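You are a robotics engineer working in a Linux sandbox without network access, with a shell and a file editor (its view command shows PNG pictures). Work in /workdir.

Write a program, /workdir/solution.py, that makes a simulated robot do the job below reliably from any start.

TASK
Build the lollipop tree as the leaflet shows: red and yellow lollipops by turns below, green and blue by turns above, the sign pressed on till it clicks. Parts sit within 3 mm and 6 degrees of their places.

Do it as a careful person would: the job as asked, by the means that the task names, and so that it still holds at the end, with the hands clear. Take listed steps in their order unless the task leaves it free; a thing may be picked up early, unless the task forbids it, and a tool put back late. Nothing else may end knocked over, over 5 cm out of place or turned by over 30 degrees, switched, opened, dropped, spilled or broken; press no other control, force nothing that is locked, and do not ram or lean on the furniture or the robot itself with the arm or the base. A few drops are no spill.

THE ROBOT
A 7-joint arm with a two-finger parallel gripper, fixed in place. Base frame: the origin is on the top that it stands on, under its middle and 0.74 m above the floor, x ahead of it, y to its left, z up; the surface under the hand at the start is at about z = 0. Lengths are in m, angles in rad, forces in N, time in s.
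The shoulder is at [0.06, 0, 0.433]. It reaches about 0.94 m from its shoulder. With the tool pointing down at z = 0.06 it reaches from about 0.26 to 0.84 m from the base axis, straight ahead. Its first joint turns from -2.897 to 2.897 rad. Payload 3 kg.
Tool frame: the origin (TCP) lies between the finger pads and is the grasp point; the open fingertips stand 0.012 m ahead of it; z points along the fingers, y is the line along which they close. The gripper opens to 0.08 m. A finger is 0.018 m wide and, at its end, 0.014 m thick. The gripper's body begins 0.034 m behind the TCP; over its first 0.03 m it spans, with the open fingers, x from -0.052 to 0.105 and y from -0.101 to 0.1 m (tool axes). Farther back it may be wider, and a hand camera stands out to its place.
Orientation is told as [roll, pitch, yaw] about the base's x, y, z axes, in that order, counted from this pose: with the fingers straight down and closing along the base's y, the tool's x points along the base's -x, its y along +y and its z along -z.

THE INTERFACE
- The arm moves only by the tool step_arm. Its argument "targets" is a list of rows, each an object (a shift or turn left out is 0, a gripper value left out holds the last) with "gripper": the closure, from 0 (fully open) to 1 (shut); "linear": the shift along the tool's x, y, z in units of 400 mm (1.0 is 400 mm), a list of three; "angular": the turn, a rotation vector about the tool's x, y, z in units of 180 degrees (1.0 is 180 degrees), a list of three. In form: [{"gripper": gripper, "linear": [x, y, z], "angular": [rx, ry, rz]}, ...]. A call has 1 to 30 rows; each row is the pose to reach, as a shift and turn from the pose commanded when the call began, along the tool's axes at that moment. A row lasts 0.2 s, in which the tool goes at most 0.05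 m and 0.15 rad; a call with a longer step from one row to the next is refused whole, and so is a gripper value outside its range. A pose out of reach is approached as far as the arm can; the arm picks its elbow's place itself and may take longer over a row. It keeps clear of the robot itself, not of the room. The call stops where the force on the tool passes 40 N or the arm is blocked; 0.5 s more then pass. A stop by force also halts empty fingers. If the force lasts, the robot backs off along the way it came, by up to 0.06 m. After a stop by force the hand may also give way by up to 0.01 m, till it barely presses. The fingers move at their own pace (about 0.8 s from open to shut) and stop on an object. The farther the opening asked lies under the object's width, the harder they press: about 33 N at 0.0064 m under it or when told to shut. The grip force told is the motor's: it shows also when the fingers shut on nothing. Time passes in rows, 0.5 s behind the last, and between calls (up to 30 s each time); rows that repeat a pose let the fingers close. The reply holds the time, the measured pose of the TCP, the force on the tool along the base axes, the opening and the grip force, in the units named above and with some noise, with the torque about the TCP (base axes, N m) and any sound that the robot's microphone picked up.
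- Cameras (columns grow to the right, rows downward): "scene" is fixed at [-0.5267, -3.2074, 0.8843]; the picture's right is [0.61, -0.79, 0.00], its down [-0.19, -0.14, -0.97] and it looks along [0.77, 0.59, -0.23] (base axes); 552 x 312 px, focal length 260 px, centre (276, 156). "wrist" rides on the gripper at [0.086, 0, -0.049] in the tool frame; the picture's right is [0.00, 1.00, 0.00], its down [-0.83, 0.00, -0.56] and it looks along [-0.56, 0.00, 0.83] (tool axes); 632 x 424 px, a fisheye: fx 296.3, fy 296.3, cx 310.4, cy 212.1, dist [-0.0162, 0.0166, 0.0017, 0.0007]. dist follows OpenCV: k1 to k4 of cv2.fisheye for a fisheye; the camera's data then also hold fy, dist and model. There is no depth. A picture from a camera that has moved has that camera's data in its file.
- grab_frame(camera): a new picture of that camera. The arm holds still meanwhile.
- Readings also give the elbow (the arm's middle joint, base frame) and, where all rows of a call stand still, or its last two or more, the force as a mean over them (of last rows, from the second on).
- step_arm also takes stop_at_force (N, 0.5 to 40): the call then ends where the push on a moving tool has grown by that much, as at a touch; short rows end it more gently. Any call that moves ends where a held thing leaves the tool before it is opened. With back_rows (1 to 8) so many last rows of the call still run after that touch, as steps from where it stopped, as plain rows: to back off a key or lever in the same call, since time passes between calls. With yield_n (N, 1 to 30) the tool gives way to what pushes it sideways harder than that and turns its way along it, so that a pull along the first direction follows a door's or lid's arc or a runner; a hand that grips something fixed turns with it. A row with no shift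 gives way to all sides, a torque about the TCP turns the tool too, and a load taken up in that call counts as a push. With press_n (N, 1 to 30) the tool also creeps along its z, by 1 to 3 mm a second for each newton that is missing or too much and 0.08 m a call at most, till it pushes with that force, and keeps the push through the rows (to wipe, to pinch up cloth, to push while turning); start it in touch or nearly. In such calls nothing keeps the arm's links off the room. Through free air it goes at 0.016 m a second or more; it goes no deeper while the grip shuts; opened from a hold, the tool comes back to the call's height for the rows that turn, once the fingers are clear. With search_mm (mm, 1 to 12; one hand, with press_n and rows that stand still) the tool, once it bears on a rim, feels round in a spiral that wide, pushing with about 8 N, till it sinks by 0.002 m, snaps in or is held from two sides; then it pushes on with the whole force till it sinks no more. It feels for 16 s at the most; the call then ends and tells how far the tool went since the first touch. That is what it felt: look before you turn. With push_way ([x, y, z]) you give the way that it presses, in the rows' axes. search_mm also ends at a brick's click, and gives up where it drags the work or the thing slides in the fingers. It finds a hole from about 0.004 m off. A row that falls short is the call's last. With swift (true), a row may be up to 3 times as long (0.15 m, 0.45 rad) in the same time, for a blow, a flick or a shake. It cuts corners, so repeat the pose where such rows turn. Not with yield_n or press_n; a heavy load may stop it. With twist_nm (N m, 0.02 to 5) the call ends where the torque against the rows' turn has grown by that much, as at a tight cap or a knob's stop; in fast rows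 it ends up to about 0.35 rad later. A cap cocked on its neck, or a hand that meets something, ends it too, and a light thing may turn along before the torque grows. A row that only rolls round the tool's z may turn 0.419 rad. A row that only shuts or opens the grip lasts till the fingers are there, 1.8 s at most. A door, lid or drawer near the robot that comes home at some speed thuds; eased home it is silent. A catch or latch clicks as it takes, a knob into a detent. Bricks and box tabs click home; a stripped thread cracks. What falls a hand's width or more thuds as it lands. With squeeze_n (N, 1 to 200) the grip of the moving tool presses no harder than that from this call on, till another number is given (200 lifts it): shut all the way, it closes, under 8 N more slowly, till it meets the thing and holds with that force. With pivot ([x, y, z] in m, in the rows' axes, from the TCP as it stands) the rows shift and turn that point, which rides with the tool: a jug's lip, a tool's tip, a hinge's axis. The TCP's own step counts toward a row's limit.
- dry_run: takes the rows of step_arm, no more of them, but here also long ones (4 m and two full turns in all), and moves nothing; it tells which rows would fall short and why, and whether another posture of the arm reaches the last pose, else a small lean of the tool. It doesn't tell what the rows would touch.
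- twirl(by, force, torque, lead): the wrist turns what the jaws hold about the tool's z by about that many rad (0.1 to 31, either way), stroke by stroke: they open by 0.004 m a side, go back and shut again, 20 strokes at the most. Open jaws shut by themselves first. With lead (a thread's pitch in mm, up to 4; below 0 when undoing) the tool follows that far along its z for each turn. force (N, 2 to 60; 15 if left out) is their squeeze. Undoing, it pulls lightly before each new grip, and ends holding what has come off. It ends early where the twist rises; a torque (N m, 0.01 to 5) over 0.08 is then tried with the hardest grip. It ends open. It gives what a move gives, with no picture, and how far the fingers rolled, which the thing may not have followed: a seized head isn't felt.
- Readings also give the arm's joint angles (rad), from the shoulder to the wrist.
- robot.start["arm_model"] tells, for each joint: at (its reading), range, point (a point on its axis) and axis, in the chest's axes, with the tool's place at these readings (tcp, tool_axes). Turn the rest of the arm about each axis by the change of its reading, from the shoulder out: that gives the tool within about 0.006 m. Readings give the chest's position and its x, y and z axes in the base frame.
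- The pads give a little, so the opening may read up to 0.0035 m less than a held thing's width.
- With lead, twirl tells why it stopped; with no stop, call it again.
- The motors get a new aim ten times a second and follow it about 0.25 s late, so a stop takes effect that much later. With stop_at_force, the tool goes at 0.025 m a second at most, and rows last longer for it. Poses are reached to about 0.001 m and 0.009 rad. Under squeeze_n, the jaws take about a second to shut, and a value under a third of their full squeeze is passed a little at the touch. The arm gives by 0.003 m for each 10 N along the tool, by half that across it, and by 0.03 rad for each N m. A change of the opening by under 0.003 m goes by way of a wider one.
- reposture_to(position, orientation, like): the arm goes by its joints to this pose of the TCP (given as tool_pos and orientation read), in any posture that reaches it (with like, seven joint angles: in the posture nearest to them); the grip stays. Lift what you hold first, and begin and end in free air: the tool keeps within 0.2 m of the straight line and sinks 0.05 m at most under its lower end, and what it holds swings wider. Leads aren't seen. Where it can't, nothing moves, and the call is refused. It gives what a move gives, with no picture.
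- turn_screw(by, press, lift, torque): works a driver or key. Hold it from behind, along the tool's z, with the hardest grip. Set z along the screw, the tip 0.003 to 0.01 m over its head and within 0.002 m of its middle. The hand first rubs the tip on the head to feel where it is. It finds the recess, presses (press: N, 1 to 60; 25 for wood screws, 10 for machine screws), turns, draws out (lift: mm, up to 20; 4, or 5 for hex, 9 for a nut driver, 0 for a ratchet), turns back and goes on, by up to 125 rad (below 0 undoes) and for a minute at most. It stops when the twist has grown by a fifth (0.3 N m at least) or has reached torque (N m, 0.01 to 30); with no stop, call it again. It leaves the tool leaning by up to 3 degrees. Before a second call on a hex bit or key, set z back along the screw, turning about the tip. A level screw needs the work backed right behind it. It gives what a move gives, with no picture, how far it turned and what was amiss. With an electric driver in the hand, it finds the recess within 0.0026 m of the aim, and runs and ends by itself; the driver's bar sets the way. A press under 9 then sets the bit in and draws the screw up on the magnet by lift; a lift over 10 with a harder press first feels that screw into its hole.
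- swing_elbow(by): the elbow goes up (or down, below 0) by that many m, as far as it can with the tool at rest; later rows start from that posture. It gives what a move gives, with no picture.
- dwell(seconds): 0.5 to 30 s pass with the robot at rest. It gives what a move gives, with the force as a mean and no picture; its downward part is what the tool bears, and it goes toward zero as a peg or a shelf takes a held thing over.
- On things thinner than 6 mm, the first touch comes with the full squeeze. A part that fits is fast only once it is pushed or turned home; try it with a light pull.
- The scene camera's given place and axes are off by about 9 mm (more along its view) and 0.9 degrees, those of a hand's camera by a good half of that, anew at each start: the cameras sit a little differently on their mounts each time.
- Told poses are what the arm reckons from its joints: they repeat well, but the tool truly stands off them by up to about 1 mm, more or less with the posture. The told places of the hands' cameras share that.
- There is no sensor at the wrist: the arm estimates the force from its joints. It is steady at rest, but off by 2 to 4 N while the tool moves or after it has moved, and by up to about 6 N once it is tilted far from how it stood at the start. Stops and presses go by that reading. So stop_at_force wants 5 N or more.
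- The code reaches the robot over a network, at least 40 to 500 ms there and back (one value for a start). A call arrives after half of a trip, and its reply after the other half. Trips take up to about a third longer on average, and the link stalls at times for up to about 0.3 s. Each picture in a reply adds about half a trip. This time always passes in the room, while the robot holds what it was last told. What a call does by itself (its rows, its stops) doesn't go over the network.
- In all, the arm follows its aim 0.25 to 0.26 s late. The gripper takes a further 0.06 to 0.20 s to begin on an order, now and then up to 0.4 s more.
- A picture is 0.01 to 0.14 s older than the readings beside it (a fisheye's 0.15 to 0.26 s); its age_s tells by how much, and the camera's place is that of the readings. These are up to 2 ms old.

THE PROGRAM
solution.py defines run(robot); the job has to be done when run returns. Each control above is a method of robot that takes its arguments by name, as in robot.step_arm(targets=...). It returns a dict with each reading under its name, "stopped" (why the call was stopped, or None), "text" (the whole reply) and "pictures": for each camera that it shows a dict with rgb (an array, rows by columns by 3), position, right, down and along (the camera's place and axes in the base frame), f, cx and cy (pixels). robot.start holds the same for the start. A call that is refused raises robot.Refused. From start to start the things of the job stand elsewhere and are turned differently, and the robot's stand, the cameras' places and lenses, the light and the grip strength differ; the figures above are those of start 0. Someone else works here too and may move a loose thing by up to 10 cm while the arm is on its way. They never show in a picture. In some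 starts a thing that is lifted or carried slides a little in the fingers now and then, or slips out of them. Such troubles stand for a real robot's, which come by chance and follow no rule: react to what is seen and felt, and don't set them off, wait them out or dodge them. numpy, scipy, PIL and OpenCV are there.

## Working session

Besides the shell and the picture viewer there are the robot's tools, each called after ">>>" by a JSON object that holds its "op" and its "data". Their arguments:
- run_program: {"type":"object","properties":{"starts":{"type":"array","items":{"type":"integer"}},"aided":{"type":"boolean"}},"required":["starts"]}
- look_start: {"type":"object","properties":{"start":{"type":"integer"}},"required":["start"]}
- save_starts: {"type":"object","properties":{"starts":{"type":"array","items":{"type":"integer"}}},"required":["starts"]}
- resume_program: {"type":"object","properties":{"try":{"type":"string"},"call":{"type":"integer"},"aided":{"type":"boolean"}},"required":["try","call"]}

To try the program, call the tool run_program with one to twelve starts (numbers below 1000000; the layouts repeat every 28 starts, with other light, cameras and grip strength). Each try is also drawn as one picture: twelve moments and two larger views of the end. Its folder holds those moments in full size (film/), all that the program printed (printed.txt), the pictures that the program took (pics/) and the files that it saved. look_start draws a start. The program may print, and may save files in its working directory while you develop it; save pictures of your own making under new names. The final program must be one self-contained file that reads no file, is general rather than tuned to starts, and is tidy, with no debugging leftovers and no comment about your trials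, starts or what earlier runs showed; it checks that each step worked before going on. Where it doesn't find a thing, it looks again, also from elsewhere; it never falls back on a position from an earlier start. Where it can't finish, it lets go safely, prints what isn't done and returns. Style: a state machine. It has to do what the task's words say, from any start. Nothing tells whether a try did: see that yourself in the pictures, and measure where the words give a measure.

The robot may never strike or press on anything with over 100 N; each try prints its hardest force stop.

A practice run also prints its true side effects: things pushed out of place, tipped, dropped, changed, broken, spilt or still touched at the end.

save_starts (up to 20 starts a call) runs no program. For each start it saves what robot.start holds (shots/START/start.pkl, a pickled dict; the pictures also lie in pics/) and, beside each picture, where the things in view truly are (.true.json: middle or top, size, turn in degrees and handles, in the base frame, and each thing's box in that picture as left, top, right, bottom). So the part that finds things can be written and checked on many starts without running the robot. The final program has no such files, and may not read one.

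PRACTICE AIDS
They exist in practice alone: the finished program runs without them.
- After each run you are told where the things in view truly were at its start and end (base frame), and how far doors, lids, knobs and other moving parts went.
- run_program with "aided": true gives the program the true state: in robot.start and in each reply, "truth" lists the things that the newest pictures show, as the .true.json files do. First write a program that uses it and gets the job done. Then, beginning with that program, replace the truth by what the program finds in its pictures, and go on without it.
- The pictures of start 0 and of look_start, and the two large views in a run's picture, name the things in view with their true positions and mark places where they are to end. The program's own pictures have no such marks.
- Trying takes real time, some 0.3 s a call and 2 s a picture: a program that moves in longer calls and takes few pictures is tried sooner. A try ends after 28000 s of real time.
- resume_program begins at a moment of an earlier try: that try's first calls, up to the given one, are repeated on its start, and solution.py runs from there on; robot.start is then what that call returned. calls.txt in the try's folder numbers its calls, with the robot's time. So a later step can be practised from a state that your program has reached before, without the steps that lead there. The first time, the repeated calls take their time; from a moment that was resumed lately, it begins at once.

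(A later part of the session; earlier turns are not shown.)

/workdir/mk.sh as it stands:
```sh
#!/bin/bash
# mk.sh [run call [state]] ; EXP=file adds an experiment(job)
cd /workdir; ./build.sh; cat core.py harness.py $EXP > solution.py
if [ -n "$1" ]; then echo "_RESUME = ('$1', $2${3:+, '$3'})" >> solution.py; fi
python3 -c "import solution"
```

```bash
cd /workdir && cat src/45* src/50* src/55*
```

```text
# ---------------------------------------------------------------- the tree

SEATS = {LARGE_TIER: 0.040, SPACER: 0.074, SMALL_TIER: 0.118, SIGN: 0.169}
TIER_PAINTS = {LARGE_TIER: ('red', 'yellow'), SMALL_TIER: ('green', 'blue')}


class Tree:
    """The foot, the parts on its pole from the bottom up, and the paint in each filled socket.
    A socket is a tier's shape and an index."""

    def __init__(self, foot):
        self.stack, self.filled = [foot], {}

    def part(self, shape):
        return next(part for part in self.stack if part.shape is shape)

    @property
    def guide(self):
        """The uppermost wide part, by which the pole is located."""
        return [part for part in self.stack if part.shape not in (SPACER, SIGN)][-1]

    def unstacked(self):
        return list(SEATS)[len(self.stack) - 1:]

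    def seat(self, shape, yaw=0.0):
        return upright(self.guide.pose.p * FLAT + SEATS.get(shape, 0.0) * UP, yaw)

    def lollipop_seat(self, tier, index, level=False):
        pose = self.part(tier).pose
        pose = upright(pose.p * FLAT + SEATS[tier] * UP, pose.yaw) if level else pose
        return pose @ tier.mouths[index] @ Pose(p=(0, 0, STICK_REACH - SOCKET_DEPTH))

    def lollipop(self, socket, paint):
        return Part(LOLLIPOPS[paint], self.lollipop_seat(*socket))

    def parts(self, but=None):
        lollipops = [self.lollipop(*entry) for entry in self.filled.items()]
        return [part for part in self.stack if part is not but] + lollipops

    def bearing_from_sign(self, socket):
        return bearing(self.lollipop_seat(*socket, level=True).axis) - self.part(SIGN).pose.yaw

    def paint_for(self, socket):
        """By turns, and as the leaflet shows from above: reds and greens in line with the sign."""
        tier, index = socket
        first, second = TIER_PAINTS[tier]
        for (other_tier, other), paint in self.filled.items():
            if other_tier is tier:
                return first if (paint == first) == ((index - other) % 2 == 0) else second
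        return first if abs(wrap(self.bearing_from_sign(socket), 2 * tier.period)) < tier.period / 2 else second

    def twist(self, socket):
        """How far the socket's tier, which turns freely, has to be turned to stand as in the leaflet."""
        tier = socket[0]
        due = TIER_PAINTS[tier].index(self.paint_for(socket)) * tier.period
        return wrap(due - self.bearing_from_sign(socket), 2 * tier.period)

    def wanted(self):
        """What may go on next, in the leaflet's order: shapes, each with its socket if it has one.
        Sockets on the robot's side, which leave the arm the least choice, come first."""
        for shape in self.unstacked():
            return [(shape, None)]
        for tier in TIER_PAINTS:
            sockets = [(tier, index) for index in range(len(tier.mouths)) if (tier, index) not in self.filled]
            if sockets:
                sockets.sort(key=lambda socket: norm(self.lollipop_seat(*socket).p))
                return [(LOLLIPOPS[self.paint_for(socket)], socket) for socket in sockets]
        return []

    def lacking(self):
        """How many parts of each shape are not on the tree yet."""
        counts = {shape: 1 for shape in self.unstacked()}
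        for tier, paints in TIER_PAINTS.items():
            for paint in paints:
                counts[LOLLIPOPS[paint]] = len(tier.mouths) // 2 - list(self.filled.values()).count(paint)
        return {shape: count for shape, count in counts.items() if count > 0}

    def measure(self, shape, yaw, views, others):
        """The part of this shape as the views show it at its seat, and its likeness."""
        spread = ON_POLE if shape in TIER_PAINTS else LEVEL
        found, score = best_fit(shape, [self.seat(shape, yaw)], views, others, spread)
        if score < 0.8 and shape.period:
            spun = best_fit(shape, [self.seat(shape, yaw + spin) for spin in shape.spins()], views, others, spread)
            found, score = max((found, score), spun, key=lambda entry: entry[1])
        return found, score

    def shift_to(self, part, pose):
        """Gives one of its parts a new pose and takes the rest along."""
        shift = (pose.p - part.pose.p) * FLAT
        for other in self.stack:
            other.pose = other.pose.shifted(shift)
        part.pose = pose

    def track(self, part, views):
        """Measures one of its parts anew. Tells whether it is as expected, or None if it is hidden."""
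        others = self.parts(but=part)
        if len(paint_samples(part, views, others)) < 2 or support(part, views, others)[1] < 40:
            return None
        found, score = self.measure(part.shape, part.pose.yaw, views, others)
        if score < 0.5:
            return False
        self.shift_to(part, found.pose)
        heads = [other for other in self.parts() if other.shape.paint in TIER_PAINTS.get(part.shape, ())]
        samples = [sample for head in heads for sample in paint_samples(head, views, self.stack)]
        return len(samples) < 12 or bool(np.mean(samples) > 0.3)

    def take_on(self, shape, yaw, views):
        """Adds the shape to the stack if the views show it at its seat, and tells so."""
        found, score = self.measure(shape, yaw, views, self.stack[1:])
        if score < 0.5 or norm(found.pose.p - self.seat(shape).p) > 0.005:
            return False
        self.stack.append(Part(shape, self.seat(shape, found.pose.yaw)))
        return True

    def fill(self, socket, paint, views):
        """Notes the lollipop in the socket if the views show it there, and tells so."""
        if painted(self.lollipop(socket, paint), views, self.stack) > 0.45:
            self.filled[socket] = paint
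        return self.filled.get(socket) == paint

    def locate(self, chart, clicked):
        """Finds the tree on the chart and reads anew what is on it; tells whether it was found."""
        views = chart.views
        for shape in self.unstacked()[:1]:
            if shape is not SIGN or clicked:
                self.take_on(shape, 0.0, views)
        guide = self.guide
        places = [guide.pose.p, *standing_places(guide.shape, chart, SEATS.get(guide.shape, 0.0))]
        poses = [upright(place, guide.pose.yaw + spin) for place in places for spin in guide.shape.spins()]
        found, score = best_fit(guide.shape, poses, views)
        if score < 0.4:
            return False
        self.shift_to(guide, found.pose)
        self.filled = {}
        for part in self.stack[:0:-1]:
            if part.shape.period:
                others = self.parts(but=part)
                part.pose = self.seat(part.shape, self.measure(part.shape, part.pose.yaw, views, others)[0].pose.yaw)
            for paint in TIER_PAINTS.get(part.shape, ()):
                for index in range(len(part.shape.mouths)):
                    self.fill((part.shape, index), paint, views)
        return True
# ---------------------------------------------------------------- the arm

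ROW_TURN = 0.12
MOST_ROWS = 30
LONGEST_HOP = np.array([1.1, 0.9, 1.1, 1.1, 1.5, 1.5, 2.6])


class Arm:
    """Moves the tool, works the gripper and takes pictures. Its load is the part that it holds,
    in the tool's frame."""

    def __init__(self, robot):
        self.robot, self.kinematics = robot, Kinematics(robot.start)
        self.offset, self.heard, self.load, self.seats = np.zeros(3), '', None, []
        self.note(robot.start)
        self.rig = Rig(self.told.inverse() @ told_pose(robot.start['pictures']['wrist']))

    def note(self, reply):
        self.told = Pose(Rotation.from_euler('xyz', reply['orientation']).as_matrix() @ TOOL_DOWN, reply['tool_pos'])
        self.posture, self.gap = np.array(reply['joint angles']), reply['finger_gap']
        self.stopped = reply['stopped']
        self.heard += f" {reply.get('heard') or ''}".rstrip()

    @property
    def pose(self):
        """The tool's pose, in the frame in which the camera measures."""
        return self.told.shifted(self.offset)

    def call(self, control, **arguments):
        try:
            self.note(control(**arguments))
        except self.robot.Refused as refusal:
            self.stopped = str(refusal)
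        return not self.stopped

    def near(self, pose):
        distance, angle = self.pose.gap_to(pose)
        return distance < 0.004 and angle < 0.04

    def move(self, *poses, step=0.04, rest=0, **options):
        """Goes along straight lines through the poses; tells whether the last was reached."""
        path = [self.pose]
        for pose in poses:
            start, (distance, angle) = path[-1], path[-1].gap_to(pose)
            count = max(1, int(np.ceil(max(distance / step, angle / ROW_TURN))))
            path += [start.towards(pose, k / count) for k in range(1, count + 1)]
        path = path[1:] + path[-1:] * rest
        for first in range(0, len(path), MOST_ROWS):
            chunk, back = path[first:first + MOST_ROWS], self.pose.inverse()
            rows = [{'linear': (move.p / 0.4).tolist(), 'angular': (turn_of(move.R) / np.pi).tolist()}
                    for move in (back @ pose for pose in chunk)]
            if not (self.call(self.robot.step_arm, targets=rows, **options) and self.near(chunk[-1])):
                return False
        return True

    def travel(self, postures):
        """Goes by the joints through the postures, in hops so short that they are taken as planned."""
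        for start, end in zip(postures, postures[1:]):
            hops = int(np.ceil(np.max((np.abs(end - start) - 0.005) / LONGEST_HOP)))
            for posture in np.linspace(start, end, hops + 1)[1:]:
                pose = self.kinematics.poses(posture)[0]
                orientation = Rotation.from_matrix(pose.R @ TOOL_DOWN.T).as_euler('xyz')
                if not self.call(self.robot.reposture_to, position=pose.p.tolist(), orientation=orientation.tolist(),
                                 like=posture.tolist()):
                    return False
        return True

    def set_gap(self, gap):
        """Opens or shuts the fingers; tells whether they got there."""
        self.call(self.robot.step_arm, targets=[{'gripper': float(np.clip(1 - gap / FULL_GAP, 0, 1))}])
        return abs(self.gap - gap) < 0.003

    def heard_click(self):
        """Whether a catch has been heard to take, and not to give way since."""
        return max(self.heard.rfind('snap'), self.heard.rfind('click')) > self.heard.rfind('pop')

    def look(self, learn_seat=False):
        view = View(self.robot.grab_frame(camera='wrist')['pictures']['wrist'], self.rig, self.gap, self.load)
        if learn_seat:
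            self.seats.append(self.told.inverse() @ view.told)
            self.rig.seat = Pose(Rotation.from_matrix([seat.R for seat in self.seats]).mean().as_matrix(),
                                 np.mean([seat.p for seat in self.seats], 0))
        self.offset = np.clip(view.tool.p - self.told.p, -0.0015, 0.0015)
        return view
# ---------------------------------------------------------------- room to move

SHOULDER = np.array([0.06, 0.0, 0.433])
FINGER_ROOM, BODY_ROOM, TRAVEL_ROOM = 0.006, 0.02, 0.03
LEAST_ROOM = 0.25
FOREARM_TWISTS = (0.0, 1.9, -1.9)


def box_beads(low, high, radius):
    """Spheres that fill a box."""
    steps = [np.linspace(a + radius, b - radius, int((b - a) / radius)) for a, b in zip(low, high)]
    centres = np.stack(np.meshgrid(*steps), -1).reshape(-1, 3)
    return np.column_stack([centres, np.full(len(centres), radius)])


ROBOT_BEADS = np.vstack([box_beads((0.08, -0.13, 0.055), (0.145, 0.22, 0.1), 0.015),
                         box_beads((-0.1, -0.14, 0.03), (0.11, 0.23, 0.11), 0.03),
                         [[0.06, 0, z, 0.068] for z in np.arange(0.12, 0.46, 0.03)]])


def box_room(poses, boxes, comfort, beads, pads=0.0):
    """For each pose, the free space round the boxes, less its pad, as a share of what is comfortable."""
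    low, high, rooms = boxes[:, 0].min(0), boxes[:, 1].max(0), []
    for pose, pad in zip(poses, np.broadcast_to(pads, len(poses))):
        lowest = pose.p[2] + (boxes * pose.R[2]).min(1).sum(1)
        local = pose.inverse()(beads[:, :3])
        close = np.all(np.maximum(low - local, local - high) - beads[:, 3:] < pad + np.max(comfort), 1)
        gaps = np.vstack([box_gaps(boxes, local[close]) - beads[close, 3:], lowest])
        rooms.append(min(np.min((gaps - pad) / comfort), 1))
    return np.array(rooms)


def hand_room(poses, gap, beads, pads=0.0):
    fingers = finger_boxes(gap)
    comfort = np.repeat([FINGER_ROOM, BODY_ROOM], [len(fingers), len(BODY_BOXES)])
    return box_room(poses, np.concatenate([fingers, BODY_BOXES]), comfort, beads, pads)


def link_room(kinematics, postures, beads):
    """Like hand_room, for the wrist, the forearm and the elbow."""
    R, _, points, _ = kinematics.forward(postures)
    flange, elbow, wrist = points[:, 6], points[:, 3], points[:, 4]
    centres = np.stack([flange - depth * R[:, :, 2] for depth in (0.03, 0.09, 0.14)]
                       + [wrist + share * (elbow - wrist) for share in (0, 0.2, 0.4, 1)], 1)
    beads = beads[beads[:, 2] + beads[:, 3] > centres[..., 2].min() - 0.13]
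    gaps = np.min(norm(centres[:, :, None] - beads[:, :3]) - beads[:, 3], 2, initial=1)
    return (np.minimum(gaps, centres[..., 2]).min(1) - 0.06) / BODY_ROOM


def outwards(point):
    return (point - SHOULDER) * FLAT


def lifted(kinematics, posture, height):
    """A posture near this one with the tool at least that high, drawn to where the arm is at ease."""
    pose = kinematics.poses(posture)[0]
    rise, out = height - pose.p[2], outwards(pose.p)
    if rise < 0.01:
        return posture
    drawn = np.clip(np.clip(norm(out), 0.35, 0.72) - norm(out), -rise / 2, rise / 2)
    return kinematics.inverse([pose.shifted(rise * UP + drawn * unit(out))], [posture], firmness=0.04, rounds=10)[0][0]


def room_at(poses, gap, load, beads, pads):
    """Like hand_room, for the hand with its load if it has one."""
    rooms = hand_room(poses, gap, beads, pads)
    if not load:
        return rooms
    return np.minimum(rooms, box_room([pose @ load.pose for pose in poses], load.shape.box, BODY_ROOM, beads, pads))


def travel_room(kinematics, stations, gap, load, beads):
    """The least room on a way that runs evenly through these postures. Away from its ends it has to
    keep wider of things."""
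    postures = np.vstack([np.linspace(a, b, int(np.abs(b - a).max() / 0.04) + 2) for a, b in zip(stations, stations[1:])])
    poses = kinematics.poses(postures)
    gone = np.append(0, np.cumsum([norm(b.p - a.p) for a, b in zip(poses, poses[1:])]))
    pads = np.clip(0.2 * (np.minimum(gone, gone[-1] - gone) - 0.03), 0, TRAVEL_ROOM)
    rooms = np.minimum(room_at(poses, gap, load, beads, pads), link_room(kinematics, postures, beads) - pads / BODY_ROOM)
    return rooms.min() + 1 - min(rooms[0], rooms[-1])


def travel_ways(kinematics, start, goal, least_height):
    """Ever higher ways from one posture to another: first direct ones, then by way of an upraised arm."""
    heights = np.arange(least_height, 0.5, 0.06)
    for upraised in (False, True):
        for height in heights:
            ends = [lifted(kinematics, posture, height) for posture in (start, goal)]
            middle = sum(pose.p for pose in kinematics.poses(ends))
            between = [np.array([bearing(middle), -0.1, 0, 1.9, 0, 1.0, (start[6] + goal[6]) / 2])] * upraised
            yield [start, ends[0], *between, ends[1], goal]


def travel_plan(kinematics, start, goal, least_height, gap, load, beads):
    """Postures that lead from start to goal, no higher than they have to; None if there is no room."""
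    best, most = None, -0.7
    for plan in travel_ways(kinematics, start, goal, least_height):
        room = travel_room(kinematics, plan, gap, load, beads)
        if room > most + 0.15:
            best, most = plan, room
        if most > 0.7:
            break
    return best


# ---------------------------------------------------------------- routes

class Route:
    """A round for the tool: from hover by way of near to a contact, then by way of off back to hover."""

    def __init__(self, hover, near, contact, off, choice, cost):
        self.hover, self.near, self.contact, self.off = hover, near, contact, off
        self.choice, self.cost, self.posture = choice, cost, None

    def resembles(self, other):
        distance, angle = self.contact.gap_to(other.contact)
        return distance < 0.02 and angle < 0.45

    def poses(self):
        corners = [self.hover, self.near, self.contact, self.off, self.hover]
        return [a.towards(b, share) for a, b in zip(corners, corners[1:])
                for share in np.linspace(0, 1, int(a.gap_to(b)[0] / 0.015) + 2)[1:]]


def tightness(room):
    return 2 * (1 - room) ** 2


def trace(kinematics, routes, twist, beads):
    """The routes that the arm can follow with its forearm twisted so: their indices, the strain on
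    the way and the posture at the hover."""
    legs = [(route.contact, route.off, route.near, route.near.towards(route.hover, 0.5), route.hover)
            for route in routes]
    alive, strain = np.arange(len(routes)), np.zeros(len(routes))
    postures = kinematics.natural([route.contact for route in routes], twist)
    for stage in range(5):
        if not len(alive):
            break
        solved, reached = kinematics.inverse([legs[k][stage] for k in alive], postures)
        reached &= (link_room(kinematics, solved, beads) > LEAST_ROOM)
        reached &= (stage == 0) | (np.abs(solved - postures).max(1) < 1.2)
        alive, postures, strain = alive[reached], solved[reached], np.maximum(strain, kinematics.strain(solved))[reached]
    return zip(alive, strain, postures)


def best_route(kinematics, routes, gap, beads):
    """The cheapest of the routes that the arm can follow with room to spare, or None."""
    rooms = hand_room([route.contact for route in routes], gap, beads)
    routes, rooms = [route for route, room in zip(routes, rooms) if room > LEAST_ROOM], rooms[rooms > LEAST_ROOM]
    best, least = None, np.inf
    for twist in FOREARM_TWISTS:
        if least < 1 or not routes:
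            break
        traced = [(routes[k].cost + strain, k, posture) for k, strain, posture in trace(kinematics, routes, twist, beads)]
        for cost, k, posture in sorted(traced, key=lambda entry: entry[0] + tightness(rooms[entry[1]])):
            if cost + tightness(rooms[k]) > least - 0.05:
                break
            room = hand_room(routes[k].poses(), gap, beads).min()
            if room > LEAST_ROOM and cost + tightness(room) < least:
                best, least = routes[k], cost + tightness(room)
                best.posture = posture
    if best:
        best.cost = least
    return best
```

```bash
cd /workdir && cat src/57* src/60* harness.py
```

```text
# ---------------------------------------------------------------- grips

FULL_TURN = np.arange(0, 2 * np.pi, np.pi / 18)
BACK_OFF = Pose(p=(0, 0, -0.035))
LOOSE_TOP = 0.125
ENTRY_GAP = 0.008


class Grip:
    """How a part is taken: where on its axis, how far short of that the tool stays, how wide the
    part is there, how far the fingers open, and the tool's leans (pitch, roll) against that axis.
    A part that isn't round names the yaws from which it may be taken."""

    def __init__(self, height, short, width, opening, pitches, rolls=(0.0,), yaws=FULL_TURN):
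        self.height, self.short, self.width, self.opening, self.yaws = height, short, width, opening, yaws
        self.leans = sorted(((pitch, roll) for pitch in pitches for roll in rolls), key=lean_cost)

    def tool(self, yaw, lean):
        """The tool's pose in the part's frame."""
        return Pose(tool_axes(yaw, *lean), self.height * UP) @ Pose(p=-self.short * UP)

    def askew(self, yaw):
        """How far the closing fingers turn the part, which they do to the sign's flat disc."""
        return wrap(yaw, np.pi) if self is GRIPS[SIGN] else 0.0


def lean_cost(lean):
    return 1.5 * lean[0] ** 2 + 4 * lean[1] ** 2


STEEP = (0.6, 0.7, 0.8, 0.9, 1.0, 1.2, 1.5)
SQUARE_ON = np.array([0, np.pi])
TIER_PITCHES = (0, 0.15, 0.3, -0.2, -0.35)
GRIPS = {LARGE_TIER: Grip(0.034, 0, 0.026, 0.04, TIER_PITCHES),
         SMALL_TIER: Grip(0.03, 0, 0.026, 0.038, TIER_PITCHES),
         SPACER: Grip(0.04, 0, 0.0216, 0.036, (0, 0.25, 0.45, 0.6, 0.75, -0.3)),
         SIGN: Grip(SIGN_MIDDLE, 0.012, 0.008, 0.066, (0, 0.25, 0.45, 0.6, 0.75, 0.9, -0.3),
                    yaws=np.add.outer(SQUARE_ON, np.arange(-5, 6) * np.pi / 18).ravel())}
LYING_GRIPS = {SPACER: Grip(0.026, 0.009, 0.0216, 0.036, STEEP, (0, 0.15, -0.15)),
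               SIGN: Grip(0.012, 0.01, 0.0186, 0.034, STEEP, (0, 0.15, -0.15), SQUARE_ON + np.pi / 2)}
for lollipop in LOLLIPOPS.values():
    GRIPS[lollipop] = Grip(0, 0.005, 0.032, 0.041, (-0.38, -0.3, -0.2, 0, 0.2, 0.3, 0.4, 0.5, 0.6, 0.8),
                           (0, 0.15, -0.15, 0.3, -0.3))
    LYING_GRIPS[lollipop] = Grip(0, 0.006, 0.032, 0.046, (0.4, 0.5) + STEEP, (0, 0.3, -0.3))


def grip_for(part):
    return GRIPS[part.shape] if part.stands() else LYING_GRIPS.get(part.shape, GRIPS[part.shape])


def pick_route(part, grip, yaw, lean):
    grasp = part.pose @ grip.tool(yaw, lean)
    out = outwards(grasp.p)
    off = grasp.shifted(0.035 * (part.pose.axis if part.stands() else UP))
    rise = max(LOOSE_TOP - 0.035 - part.bottom(), 0.02)
    hover = off.shifted(rise * UP + unit(out) * np.clip(0.27 - norm(out), 0, 0.04))
    return Route(hover, grasp @ BACK_OFF, grasp, off, (grip, yaw, lean), 2 * grip.askew(yaw) ** 2)


def pick_routes(part, lean):
    grip = grip_for(part)
    routes = [pick_route(part, grip, yaw, lean) for yaw in grip.yaws]
    return [route for route in routes if route.contact.axis[2] < -0.5]


def pole_route(tree, shape, hold, yaw):
    """The way onto the pole, as far down as the palm allows. The yaw counts from the part below."""
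    goal = tree.seat(shape, tree.guide.pose.yaw + yaw)
    seated = goal @ hold.inverse()
    entry = seated.shifted(UP * (POLE_TOP + ENTRY_GAP - goal.p[2]))
    into_palm = seated.inverse()(goal.p * FLAT + POLE_TOP * UP)[2] + PALM - 0.002 - 0.005 * norm(seated.axis * FLAT)
    end = seated if shape is SIGN else seated.shifted(UP * max(into_palm / seated.axis[2], 0))
    return Route(entry.shifted(0.04 * UP), entry, end, end @ BACK_OFF, yaw, 0.0)


def socket_route(tree, hold, socket, spin):
    """The way into a socket. A tier that hangs askew levels under the push, which sets the depth."""
    goal = tree.lollipop_seat(*socket) @ upright((0, 0, 0), spin)
    seated = goal @ hold.inverse()
    entry = seated.shifted(goal.axis * (SOCKET_DEPTH + ENTRY_GAP))
    end = seated.shifted(goal.axis * (goal.axis @ (tree.lollipop_seat(*socket, level=True).p - goal.p)))
    outward = unit(end.R[:, 0] * FLAT) @ unit(goal.axis * FLAT)
    return Route(entry.shifted(goal.axis * 0.04), entry, end, end @ BACK_OFF, spin, 1 - outward)


def home_route(tree, load, socket, choice):
    return socket_route(tree, load.pose, socket, choice) if socket else pole_route(tree, load.shape, load.pose, choice)


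def home_routes(tree, load, socket):
    """The ways by which a part so held may go to its place."""
    eighths, foot = np.arange(8) * np.pi / 4, tree.stack[0].pose
    turns = {LARGE_TIER: eighths + np.pi / 8 + bearing(foot.p) - foot.yaw, SMALL_TIER: eighths, SIGN: eighths[::2]}
    routes = [home_route(tree, load, socket, choice) for choice in turns.get(load.shape, FULL_TURN)]
    return [route for route in routes if route.cost < 0.95]


def rest_routes(load, spot):
    """Ways to set a held part down on the table: standing if it can stand, else as flat as the hand
    gets it. A lying part is best taken up again if its lower end points away from the robot."""
    routes, shape, hold = [], load.shape, load.pose
    lean = np.arctan2(-hold.axis[0], -hold.axis[2])
    stands = shape in SEATS and lean < 0.65
    for yaw in FULL_TURN[::2]:
        if stands:
            axes = turn(UP * yaw) @ turn_onto(hold.axis, UP)
        else:
            axes = tool_axes(yaw, max(lean - (1.57 if shape in SEATS else 1.4), -0.75))
        part = Part(shape, Pose(axes) @ hold)
        contact = Pose(axes, spot - part.middle() * FLAT + (0.001 - part.bottom()) * UP)
        astray = 0 if stands else 1 + unit(part.pose.axis * FLAT) @ unit(outwards(spot))
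        routes.append(Route(contact.shifted(LOOSE_TOP * UP), contact.shifted(0.02 * UP), contact, contact @ BACK_OFF,
                            yaw, 2 * astray))
    return routes
# ---------------------------------------------------------------- the bench

CHART_REACH = 0.75
WALL_RADIUS = 50.0
TRAVEL_HEIGHT, HIGH_TRAVEL = 0.33, 0.42


def nearest_views(point, views, most=8):
    shown = [view for view in views if view.shows(point[None])[0]] or views
    return sorted(shown, key=lambda view: norm(view.pose.p - point))[:most]


class Bench:
    """What stands on the table, as last seen, and the ways between these things."""

    def __init__(self, kinematics):
        self.kinematics, self.tree, self.table = kinematics, None, None
        self.loose, self.blocks, self.spots = [], [], []
        self.leaflet = self.carton = self.wall = NO_BEADS
        self.failed_routes = []

    def parts(self, but=None):
        on_tree = self.tree.parts() if self.tree else []
        return [part for part in on_tree + self.loose + self.blocks if part is not but]

    def beads(self, pole=True):
        beads = np.vstack([ROBOT_BEADS, self.wall, self.leaflet, self.carton] + [part.beads() for part in self.parts()])
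        return beads if pole else beads[norm((beads[:, :3] - self.tree.guide.pose.p) * FLAT) > 0.002]

    # ---- seeing

    def calibrate(self, views, place):
        """Solves the camera's seat and colour from views of the foot and the tiers, and finds the table
        and the wall behind it, as one huge bead. Tells whether the foot is truly at that place."""
        rig, parts = views[0].rig, [Part(FOOT, upright(place))]
        fit(parts, views, reaches=(12, 8, 5, 3), calibrate=True)
        rig.gains = table_gains(views, parts[0])
        if likeness(parts[0], views, within=2.0) < 0.4:
            rig.error, rig.gains = np.zeros(6), None
            return False
        self.tree, self.table = Tree(parts[0]), table_frame(Chart(views, place, CHART_REACH), place)
        self.wall = np.append(self.table([TABLE_DEPTH + WALL_RADIUS, 0, 0.4]), WALL_RADIUS)[None]
        chart = Chart(views, place, CHART_REACH, self.table)
        for shape in TIER_PAINTS:
            parts += [part for score, part in self.standing(shape, chart)[:1] if score > 0.6]
            fit(parts, views, reaches=(4, 3, 2, 2), calibrate=True)
        return True

    def standing(self, shape, chart):
        """What may be parts of this shape that stand as they were laid out: (likeness, part), best first."""
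        found = []
        for place in standing_places(shape, chart):
            others = self.tree.parts() + ([] if shape in SEATS else [Part(BLOCK_PIECE, upright(place * FLAT))])
            reaches = (8, 5, 3, 2) if shape in SEATS else (4, 3, 2, 2)
            part, score = best_fit(shape, [upright(place, yaw) for yaw in shape.spins()],
                                   nearest_views(place, chart.views), others, reaches=reaches, within=1.8)
            found += [(score, part)] if score > (0.7 if shape in SEATS else 0.25) else []
        return sorted(found, key=lambda entry: -entry[0])

    def fallen(self, shape, chart):
        """Like standing, for parts that have come down anyhow or have stuck on the pole."""
        places = fallen_places(shape, chart)
        trials = [fallen_poses(shape, place, nearest_views(place, chart.views)) for place in places]
        if shape in self.tree.unstacked()[:1]:
            trials.append([upright(self.tree.seat(shape).p * FLAT + z * UP, yaw) for yaw in shape.spins()
                           for z in np.arange(POLE_TOP - 0.004, SEATS[shape], -0.012)])
        found = []
        for poses in filter(None, trials):
            part, score = best_fit(shape, poses, nearest_views(poses[0].p, chart.views), self.tree.parts(), ANYHOW,
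                                   within=1.5)
            found += [(score, Part(shape, part.pose, astray=True))] if score > 0.45 else []
        return found

    def refind(self, part, views):
        """The loose part as these near views show it, and how well the last of them bears it out."""
        others, shape, spread = self.parts(but=part), part.shape, ANYHOW if part.astray else STANDING
        found, score = best_fit(shape, [part.pose], views, others, spread)
        if score < 0.85:
            spun = [part.pose @ upright((0, 0, 0), spin) for spin in shape.spins()]
            poses = fallen_poses(shape, found.middle(), views) if part.astray else spun
            other, better = best_fit(shape, poses, views, others, spread)
            found = other if better > score + 0.1 else found
        return found, likeness(found, views[-1:], others, within=3.0)

    def plausible(self, part):
        """Whether the part is not known already, no print on leaflet or carton, and not often tried in vain."""
        middle, printed = part.middle(), np.vstack([self.leaflet, self.carton])
        known = [other.middle() for other in self.parts() if other.shape.paint == part.shape.paint]
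        return (all(norm(place - middle) > 0.02 for place in known)
                and np.all(norm(printed[:, :3] - middle) > printed[:, 3] + 0.005)
                and sum(norm(route.contact.p - middle) < 0.035 for route in self.failed_routes) < 4)

    def take_stock(self, views, load, clicked):
        """Reads the whole table from the views; tells whether the tree was found."""
        chart = Chart(views, self.table([0.3, 0, 0]), CHART_REACH, self.table)
        if not self.tree.locate(chart, clicked):
            return False
        self.leaflet = max(leaflet_beads(chart), self.leaflet, key=len)
        self.carton = carton_beads(chart, self.tree.guide.pose.p)
        self.loose = []
        for shape, count in self.tree.lacking().items():
            count -= bool(load and load.shape is shape)
            found = self.standing(shape, chart)
            if sum(score > 0.5 for score, _ in found) < count:
                found += self.fallen(shape, chart)
            for _, part in sorted(found, key=lambda entry: -entry[0]):
                if count and self.plausible(part):
                    self.loose.append(part)
                    count -= 1
        places = [part.pose.p * FLAT for part in self.loose if part.shape not in SEATS and not part.astray]
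        self.blocks = [block for block in self.blocks if all(norm(block.pose.p - place) > 0.01 for place in places)]
        self.blocks += [Part(BLOCK_PIECE, upright(place)) for place in places]
        self.spots = free_spots(chart, self.beads())
        return True

    # ---- planning

    def outlook_place(self, place):
        """The place nearest to this one over which the hand is well within reach and away from the wall."""
        place = place - max(self.table.inverse()(place)[0] - TABLE_DEPTH + 0.25, 0) * self.table.R[:, 0]
        return SHOULDER * FLAT + unit(outwards(place)) * np.clip(norm(outwards(place)), 0.3, 0.68)

    def travel(self, start, goal, gap, load):
        """A load is carried low, so that it would not fall far."""
        height = HIGH_TRAVEL if load and not len(self.leaflet) else 0.15 if load else TRAVEL_HEIGHT
        return travel_plan(self.kinematics, start, goal, height, gap, load, self.beads())

    def best(self, routes, gap, beads):
        for route in routes:
            route.cost += sum(route.resembles(failed) for failed in self.failed_routes)
        return best_route(self.kinematics, routes, gap, beads)

    def way_home(self, load, grip, socket):
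        return self.best(home_routes(self.tree, load, socket), grip.opening, self.beads(pole=bool(socket)))

    def way_down(self, load, grip):
        routes = (self.best(rest_routes(load, spot), grip.opening, self.beads()) for spot in self.spots)
        return min(filter(None, routes), key=lambda route: route.cost, default=None)

    def way_to_take(self, parts, socket, onward=True):
        """Of parts that are alike, the one that is best taken and the route to it. With onward, it is
        taken in such a way that it can go on to its place."""
        best, least, beads = None, np.inf, self.beads()
        for lean in grip_for(parts[0]).leans if parts else ():
            grip, cost = grip_for(parts[0]), lean_cost(lean)
            if onward and cost + 0.2 < least:
                home = self.way_home(Part(parts[0].shape, grip.tool(0.0, lean).inverse()), grip, socket)
                cost += home.cost if home else np.inf
            for part in parts:
                route = cost + 0.2 < least and self.best(pick_routes(part, lean), grip.opening, beads)
                if route and cost + route.cost < least:
                    best, least = (part, route, socket), cost + route.cost
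        return best

    def plans(self):
        """Ways to go on: (part, route to it, socket) or None. Parts that are astray come first, while
        the choice of sockets is widest, be it only to lay them down better. The last resort is to
        clear away what stands next to a part that can't be got at."""
        wanted = self.tree.wanted()
        astray = [part for part in self.loose if part.astray and part.shape in dict(wanted)]
        for part in astray:
            yield from (self.way_to_take([part], socket) for shape, socket in wanted if shape is part.shape)
        for part in astray:
            yield self.way_to_take([part], None, onward=False)
        for shape, socket in wanted:
            yield self.way_to_take([part for part in self.loose if part.shape is shape and not part.astray], socket)
        due = [part for part in self.loose if part.shape in dict(wanted)]
        for part in self.loose:
            if not part.astray and any(norm(part.middle() - other.middle()) < 0.08 for other in due):
                yield self.way_to_take([part], None, onward=False)


# ================= DEV HARNESS
import pickle as _pk, time as _tm, sys as _sys, traceback as _tb
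class _Rec:
    def __init__(s, robot):
        s._r, s.start, s.Refused, s.n, s.clock = robot, robot.start, robot.Refused, 0, 0
        s.f = open('rec.pkl', 'wb'); _pk.dump(('start', {}, robot.start), s.f)
    def __getattr__(s, name):
        def f(**kw):
            s.n += 1
            try: r = getattr(s._r, name)(**kw)
            except s.Refused as e:
                _pk.dump((name, kw, str(e)), s.f); _log('   REFUSED', name, e); raise
            _pk.dump((name, kw, r), s.f); s.f.flush()
            if r.get('stopped') or r.get('heard'): _log('   call', s.n, name, 'stopped:', (r.get('stopped') or '')[:60], 'heard:', r.get('heard'), r.get('contact_force'))
            s.clock = r.get('clock', getattr(s, 'clock', 0))
            return r
        return f
_LOG = None
def _log(*a):
    print(*a, file=_LOG or _sys.stdout, flush=True)
def _f(p): return np.round(np.array(p) * 1000, 1).tolist()
_print = print
def _instrument(rec):
    g = globals()
    def wrap_state(name):
        fn = getattr(Job, name)
        def w(self, *a, **k):
            t = _tm.time(); n = rec.n
            _log(f'[{n}] t={getattr(rec, "clock", 0):.0f} {name}', self.part.shape.name if self.part else '')
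            _SNAP[n] = (name, _dumps(self)); _pk.dump((n, name, _SNAP[n][1]), _SF); _SF.flush()
            try: r = fn(self, *a, **k)
            except Setback as e: _log('   SETBACK', e, '|', (self.arm.stopped or '')[:70]); raise
            if name in ('choose', 'carry') and r.__name__ in ('approach', 'align'): _log('   route', self.part.shape.name, _f(self.part.pose.p), _fmt(self.socket), _fmt(self.route.choice), round(self.route.cost, 2), np.round(self.route.posture, 2), f'{_tm.time() - t:.1f}s')
            if name == 'take_stock': b = self.bench; _log('   loose', [(p.shape.name[:6] + '!' * p.astray, _f(p.pose.p)) for p in b.loose], 'foot', _f(b.tree.stack[0].pose.p), 'err', _f(self.arm.rig.error), 'stack', [round(np.degrees(p.pose.yaw)) for p in b.tree.stack], 'filled', len(b.tree.filled), 'leaflet', len(b.leaflet), 'spots', len(b.spots), f'{_tm.time() - t:.1f}s')
            return r
        w.__name__ = name; setattr(Job, name, w)
    for name in _STATES: 
        if hasattr(Job, name): wrap_state(name)
    bf = g['best_fit']
    def best_fit(shape, poses, views, *a, **k):
        p, s = bf(shape, poses, views, *a, **k)
        if len(views) <= 3:
            d = poses[0].inverse() @ p.pose; held = views[0].told is views[0].rig.seat
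            _log(f'   fit@{rec.n} {"held " * held}{shape.name} x{len(poses)} score {s:.2f} shift', _f(p.pose.p - poses[0].p), 'turn', np.round(np.degrees(turn_of(d.R)), 1).tolist())
        if True:
            _FITS.append((rec.n, shape.name + '*' * (views[0].told is views[0].rig.seat), p.pose.R, p.pose.p, poses[0].R, poses[0].p, s, views[0].rig.error, views[0].rig.gains, views[0].rig.seat.R, views[0].rig.seat.p))
        return p, s
    g['best_fit'] = best_fit
    def after(owner, name, show):
        fn = getattr(owner, name) if owner else g[name]
        def w(*a, **k):
            r = fn(*a, **k); _log('   ' + name, show(r, *a)); return r
        setattr(owner, name, w) if owner else g.__setitem__(name, w)
    after(None, 'has_moved', lambda r, *a: r)
    after(None, 'gauged', lambda r, load, *a: r and _f(r.pose(r.shape.box[0, 0] * UP) - load.pose(r.shape.box[0, 0] * UP)))
    after(Job, 'push', lambda r, *a: round(r * 1000, 1))
    after(Tree, 'twist', lambda r, *a: round(np.degrees(r), 1))
    after(Bench, 'travel', lambda r, *a: r and [round(float(p.p[2]), 2) for p in a[0].kinematics.poses(np.array(r))])
    sp = g['support']
    def support(part, *a, **k):
        r = sp(part, *a, **k)
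        if part.shape is POLE_END: _log('   pole', r)
        return r
    g['support'] = support
def _fmt(c):
    if isinstance(c, tuple): return '(' + ' '.join(_fmt(x) for x in c) + ')'
    return c.name if isinstance(c, Shape) else '' if c is None or isinstance(c, Grip) else str(round(float(c), 2))
_FITS = []; _SNAP = {}; _SF = None
import io as _io
_SH = {s.name: s for s in [FOOT, LARGE_TIER, SMALL_TIER, SPACER, SIGN, BLOCK_PIECE, *LOLLIPOPS.values()]}
_GR = list(GRIPS.values()) + list(LYING_GRIPS.values())
def _dumps(job):
    f = _io.BytesIO(); p = _pk.Pickler(f)
    def pid(o):
        if isinstance(o, Shape): return ('shape', o.name)
        if isinstance(o, Grip): return ('grip', _GR.index(o))
        if isinstance(o, _Rec): return ('robot',)
        if isinstance(o, View) and o is not job.load_view: return ('none',)
        if job.load_view is not None and (o is job.load_view.light): return ('none',)
        if job.load_view is not None and (o is job.load_view.rgb): return ('rgb', o.astype(np.uint8).tobytes(), o.shape)
        if isinstance(o, type) and o.__name__ in globals() and globals()[o.__name__] is o: return ('class', o.__name__)
        if o is job: return ('job',)
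    p.persistent_id = pid; p.dump(job.__dict__); return f.getvalue()
def _loads(b, rec):
    job = Job.__new__(Job); u = _pk.Unpickler(_io.BytesIO(b))
    u.persistent_load = lambda k: {'shape': lambda: _SH[k[1]], 'robot': lambda: rec, 'grip': lambda: _GR[k[1]], 'none': lambda: None, 'rgb': lambda: np.frombuffer(k[1], np.uint8).reshape(k[2]).astype(np.float32), 'class': lambda: globals()[k[1]], 'job': lambda: job}[k[0]]()
    job.__dict__.update(u.load()); return job
def _snaps(run):
    out = []
    with open(f'/workdir/runs/{run}/states.pkl', 'rb') as f:
        while True:
            try: out.append(_pk.load(f))
            except Exception: return out
def _resume(rec, run, n, name=None):
    n, name, b = [s for s in _snaps(run) if s[0] == n and name in (None, s[1])][0]
    job = _loads(b, rec); rec.n = n
    _pk.dump(('resumed', {}, (run, n)), rec.f)
    if 'experiment' in globals(): return experiment(job)
    job.run(getattr(job, name))
_STATES = 'seek_foot survey search take_stock choose approach grasp replan gauge carry lay_down align thread press_on plant release check recover finish'.split()
_run = run
def run(robot):
    global _LOG, _SF
    _SF = open('states.pkl', 'wb')
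    _LOG = open('log.txt', 'w')
    rec = _Rec(robot); _instrument(rec); t = _tm.time()
    try: _resume(rec, *_RESUME) if '_RESUME' in globals() else _run(rec)
    except Exception: _log(_tb.format_exc()); print(_tb.format_exc()[-600:])
    _pk.dump(_FITS, open('fits.pkl', 'wb'))
    print('calls', rec.n, 'clock', rec.clock, 'real', round(_tm.time() - t))
```

```bash
cd /workdir && cat allplan.sh && ls worlds && time timeout 560 ./allplan.sh 2>&1 | tail -30
```

```text
#!/bin/bash
W=($(ls worlds | sed 's/.pk//' | sort -n)); [ $# -gt 0 ] && W=("$@")
printf '%s\n' "${W[@]}" | OMP_NUM_THREADS=1 xargs -P2 -I{} python3 t_plan.py {} -q | grep -v '^No part' | sort -n
0.pk
1.pk
10.pk
11.pk
15.pk
18.pk
2.pk
21.pk
27.pk
3.pk
6.pk
real	9m20.006s
user	0m0.009s
sys	0m0.006s
```

```bash
cd /workdir && pkill -f t_plan.py; cat t_plan.py; (time OMP_NUM_THREADS=1 timeout 280 python3 -u t_plan.py 0 ) 2>&1 | tail -30
```

```text
from rec import *
import types,time,os
def fmt(c):
    if isinstance(c, tuple): return '(' + ' '.join(fmt(x) for x in c) + ')'
    return c.name[0] if isinstance(c, Shape) else '' if c is None or isinstance(c,Grip) else str(round(float(c), 2))
def load(s):
    w=pickle.load(open(f'worlds/{s}.pk','rb')); b=Bench(Kinematics(w['start']))
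    b.tree=Tree(Part(FOOT,w['foot'])); b.loose=[Part(SH[n],p) for n,p in w['loose']]; b.blocks=[Part(BLOCK_PIECE,p) for p in w['blocks']]; b.leaflet,b.carton,b.spots,b.wall,b.table=w['leaflet'],w['carton'],w['spots'],w['wall'],w['table']
    return b,np.array(w['start']['joint angles'])
def trav(b,q,goal,gap,ld):
    P=b.travel(q,goal,gap,ld)
    if not P: return '[NONE]'
    r=travel_room(b.kinematics,P,gap,ld,b.beads())
    return (f'[{r:.1f}]' if r<0.85 else '')+('^' if len(P)>4 else '')
def sim(s,verbose,upto=99):
    b,q=load(s); out=[]; t0=time.time(); n=0
    while b.tree.wanted() and n<upto:
        n+=1; t=time.time(); plan=next(filter(None,b.plans()),None)
        if not plan:
            sh=b.tree.wanted()[0][0]; out.append('FAIL '+sh.name)
            if sh not in SEATS: out.append(str([(p.shape.paint,p.pose.p[:2].round(2)) for p in b.loose])+str([(fmt(k),p.paint) for p,k in b.tree.wanted()])); break
            b.loose=[p for p in b.loose if p.shape is not sh]; b.tree.stack.append(Part(sh,b.tree.seat(sh,b.tree.guide.pose.yaw))); continue
        p,r,socket=plan; g,yaw,lean=r.choice; ld=Part(p.shape,g.tool(yaw-g.askew(yaw),lean).inverse())
        t1=trav(b,q,r.posture,g.opening,None); b.loose.remove(p)
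        h=b.way_home(ld,g,socket)
        if h is None: out.append('NOHOME '+p.shape.name); break
        t2=trav(b,r.posture,h.posture,g.width,ld); q=h.posture
        if verbose: print(p.shape.name[:6],p.pose.p[:2],fmt(r.choice),round(r.cost,2),r.posture,'|',fmt(socket),fmt(h.choice),round(h.cost,2),round(time.time()-t,1),t1,t2)
        out.append(f'{t1}{r.cost:.1f}/{t2}{h.cost:.1f}'+(f'<{lean[0]},{lean[1]}>' if any(lean) else '')+('T' if abs(r.posture[4])>1.2 else ''))
        if p.shape in SEATS: b.tree.stack.append(Part(p.shape,b.tree.seat(p.shape,b.tree.guide.pose.yaw+h.choice)))
        else: b.tree.filled[socket]=p.shape.paint
    if upto==99: print(s,f'{time.time()-t0:.0f}s',*out,flush=True)
    return b,q
if __name__=='__main__':
    for s in ([int(a) for a in sys.argv[1:] if a!='-q'] or sorted(int(f[:-3]) for f in os.listdir('worlds'))): sim(s,len(sys.argv)==2)
large  [0.26 0.  ] ( 2.97 (0.0 0.0)) 1.0 [-0.55  0.29  0.78  2.74  2.33 -0.28  1.49] |  3.69 0.0 1.8  
spacer [ 0.84 -0.06] ( 0.0 (0.25 0.0)) 0.0 [-0.08  0.98  0.01  1.33  0.02  0.58 -0.1 ] |  5.93 0.0 0.5  
small  [ 0.67 -0.05] ( 0.7 (0.0 0.0)) 0.04 [-0.07  0.61  0.    1.98  0.    0.55 -0.6 ] |  2.36 0.0 0.2  
sign [ 0.91 -0.06] ( -0.52 (0.6 0.0)) 0.86 [-0.21  1.15  0.2   1.07  0.41  0.49 -1.01] |  3.14 0.0 0.9  
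yellow [0.65 0.11] ( 1.22 (0.0 0.0)) 0.32 [ 0.19  0.46  0.    2.05  0.    0.64 -1.02] | (l 0.0) 1.92 0.59 5.6  
red lo [0.73 0.16] ( 1.22 (-0.38 0.0)) 0.33 [ 0.36  0.84 -0.07  1.35 -0.26  1.2  -0.78] | (l 7.0) 2.44 0.66 15.2  [0.6]^
red lo [0.67 0.07] ( 0.17 (-0.2 0.0)) 0.32 [ 0.12  0.58 -0.    1.79 -0.01  0.97 -0.05] | (l 1.0) 2.97 0.06 4.8  [0.8]^
yellow [0.71 0.09] ( 6.11 (-0.2 0.0)) 0.32 [0.12 0.7  0.01 1.58 0.06 1.05 0.27] | (l 6.0) 3.49 0.07 3.4  
yellow [0.3  0.18] ( 1.05 (-0.3 0.0)) 0.65 [ 0.68 -0.1   0.01  2.83 -0.16  0.7  -0.23] | (l 2.0) 2.44 0.1 13.8  
red lo [0.25 0.22] ( 1.05 (-0.38 0.0)) 0.75 [ 0.89 -0.1   0.    2.82 -0.08  0.8  -0.09] | (l 5.0) 2.62 0.13 10.8  
red lo [0.21 0.16] ( 5.76 (0.2 0.0)) 1.95 [ 0.89  0.11  0.25  2.68  2.58 -0.43 -0.95] | (l 3.0) 3.67 0.0 10.4  
yellow [0.2  0.21] ( 4.19 (0.6 0.0)) 0.37 [ 1.   -0.01 -0.    2.72 -0.03  1.02 -3.16] | (l 4.0) 5.41 0.27 10.9  
green  [0.75 0.12] ( 0.17 (-0.3 0.0)) 0.32 [ 0.17  0.95 -0.    1.12 -0.    1.37 -0.  ] | (s 2.0) 3.49 0.76 12.4  [0.7]^
blue l [0.69 0.14] ( 0.87 (0.0 0.0)) 0.32 [ 0.22  0.57  0.    1.85  0.    0.72 -0.65] | (s 3.0) 2.27 0.07 2.9  
blue l [0.26 0.17] ( 3.67 (0.4 0.0)) 0.85 [ 0.69 -0.13 -0.    2.86  0.09  0.81 -3.05] | (s 1.0) 5.24 0.21 14.1  [0.8]
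green  [0.29 0.23] ( 4.36 (0.4 0.0)) 0.39 [ 0.84  0.    0.    2.69 -0.2   0.83 -3.36] | (s 0.0) 5.06 0.0 6.2 [0.6] [0.8]
0 114s 1.0/0.0T 0.0/0.0<0.25,0.0> 0.0/0.0 0.9/0.0<0.6,0.0> 0.3/0.6 0.3/[0.6]^0.7<-0.38,0> 0.3/[0.8]^0.1<-0.2,0> 0.3/0.1<-0.2,0> 0.6/0.1<-0.3,0> 0.7/0.1<-0.38,0> 1.9/0.0<0.2,0>T 0.4/0.3<0.6,0> 0.3/[0.7]^0.8<-0.3,0> 0.3/0.1 0.9/[0.8]0.2<0.4,0> [0.6]0.4/[0.8]0.0<0.4,0>

real	1m54.089s
user	1m53.948s
sys	0m0.108s
```

```bash
cd /workdir && ./mk.sh
```

```text
(no output)
```

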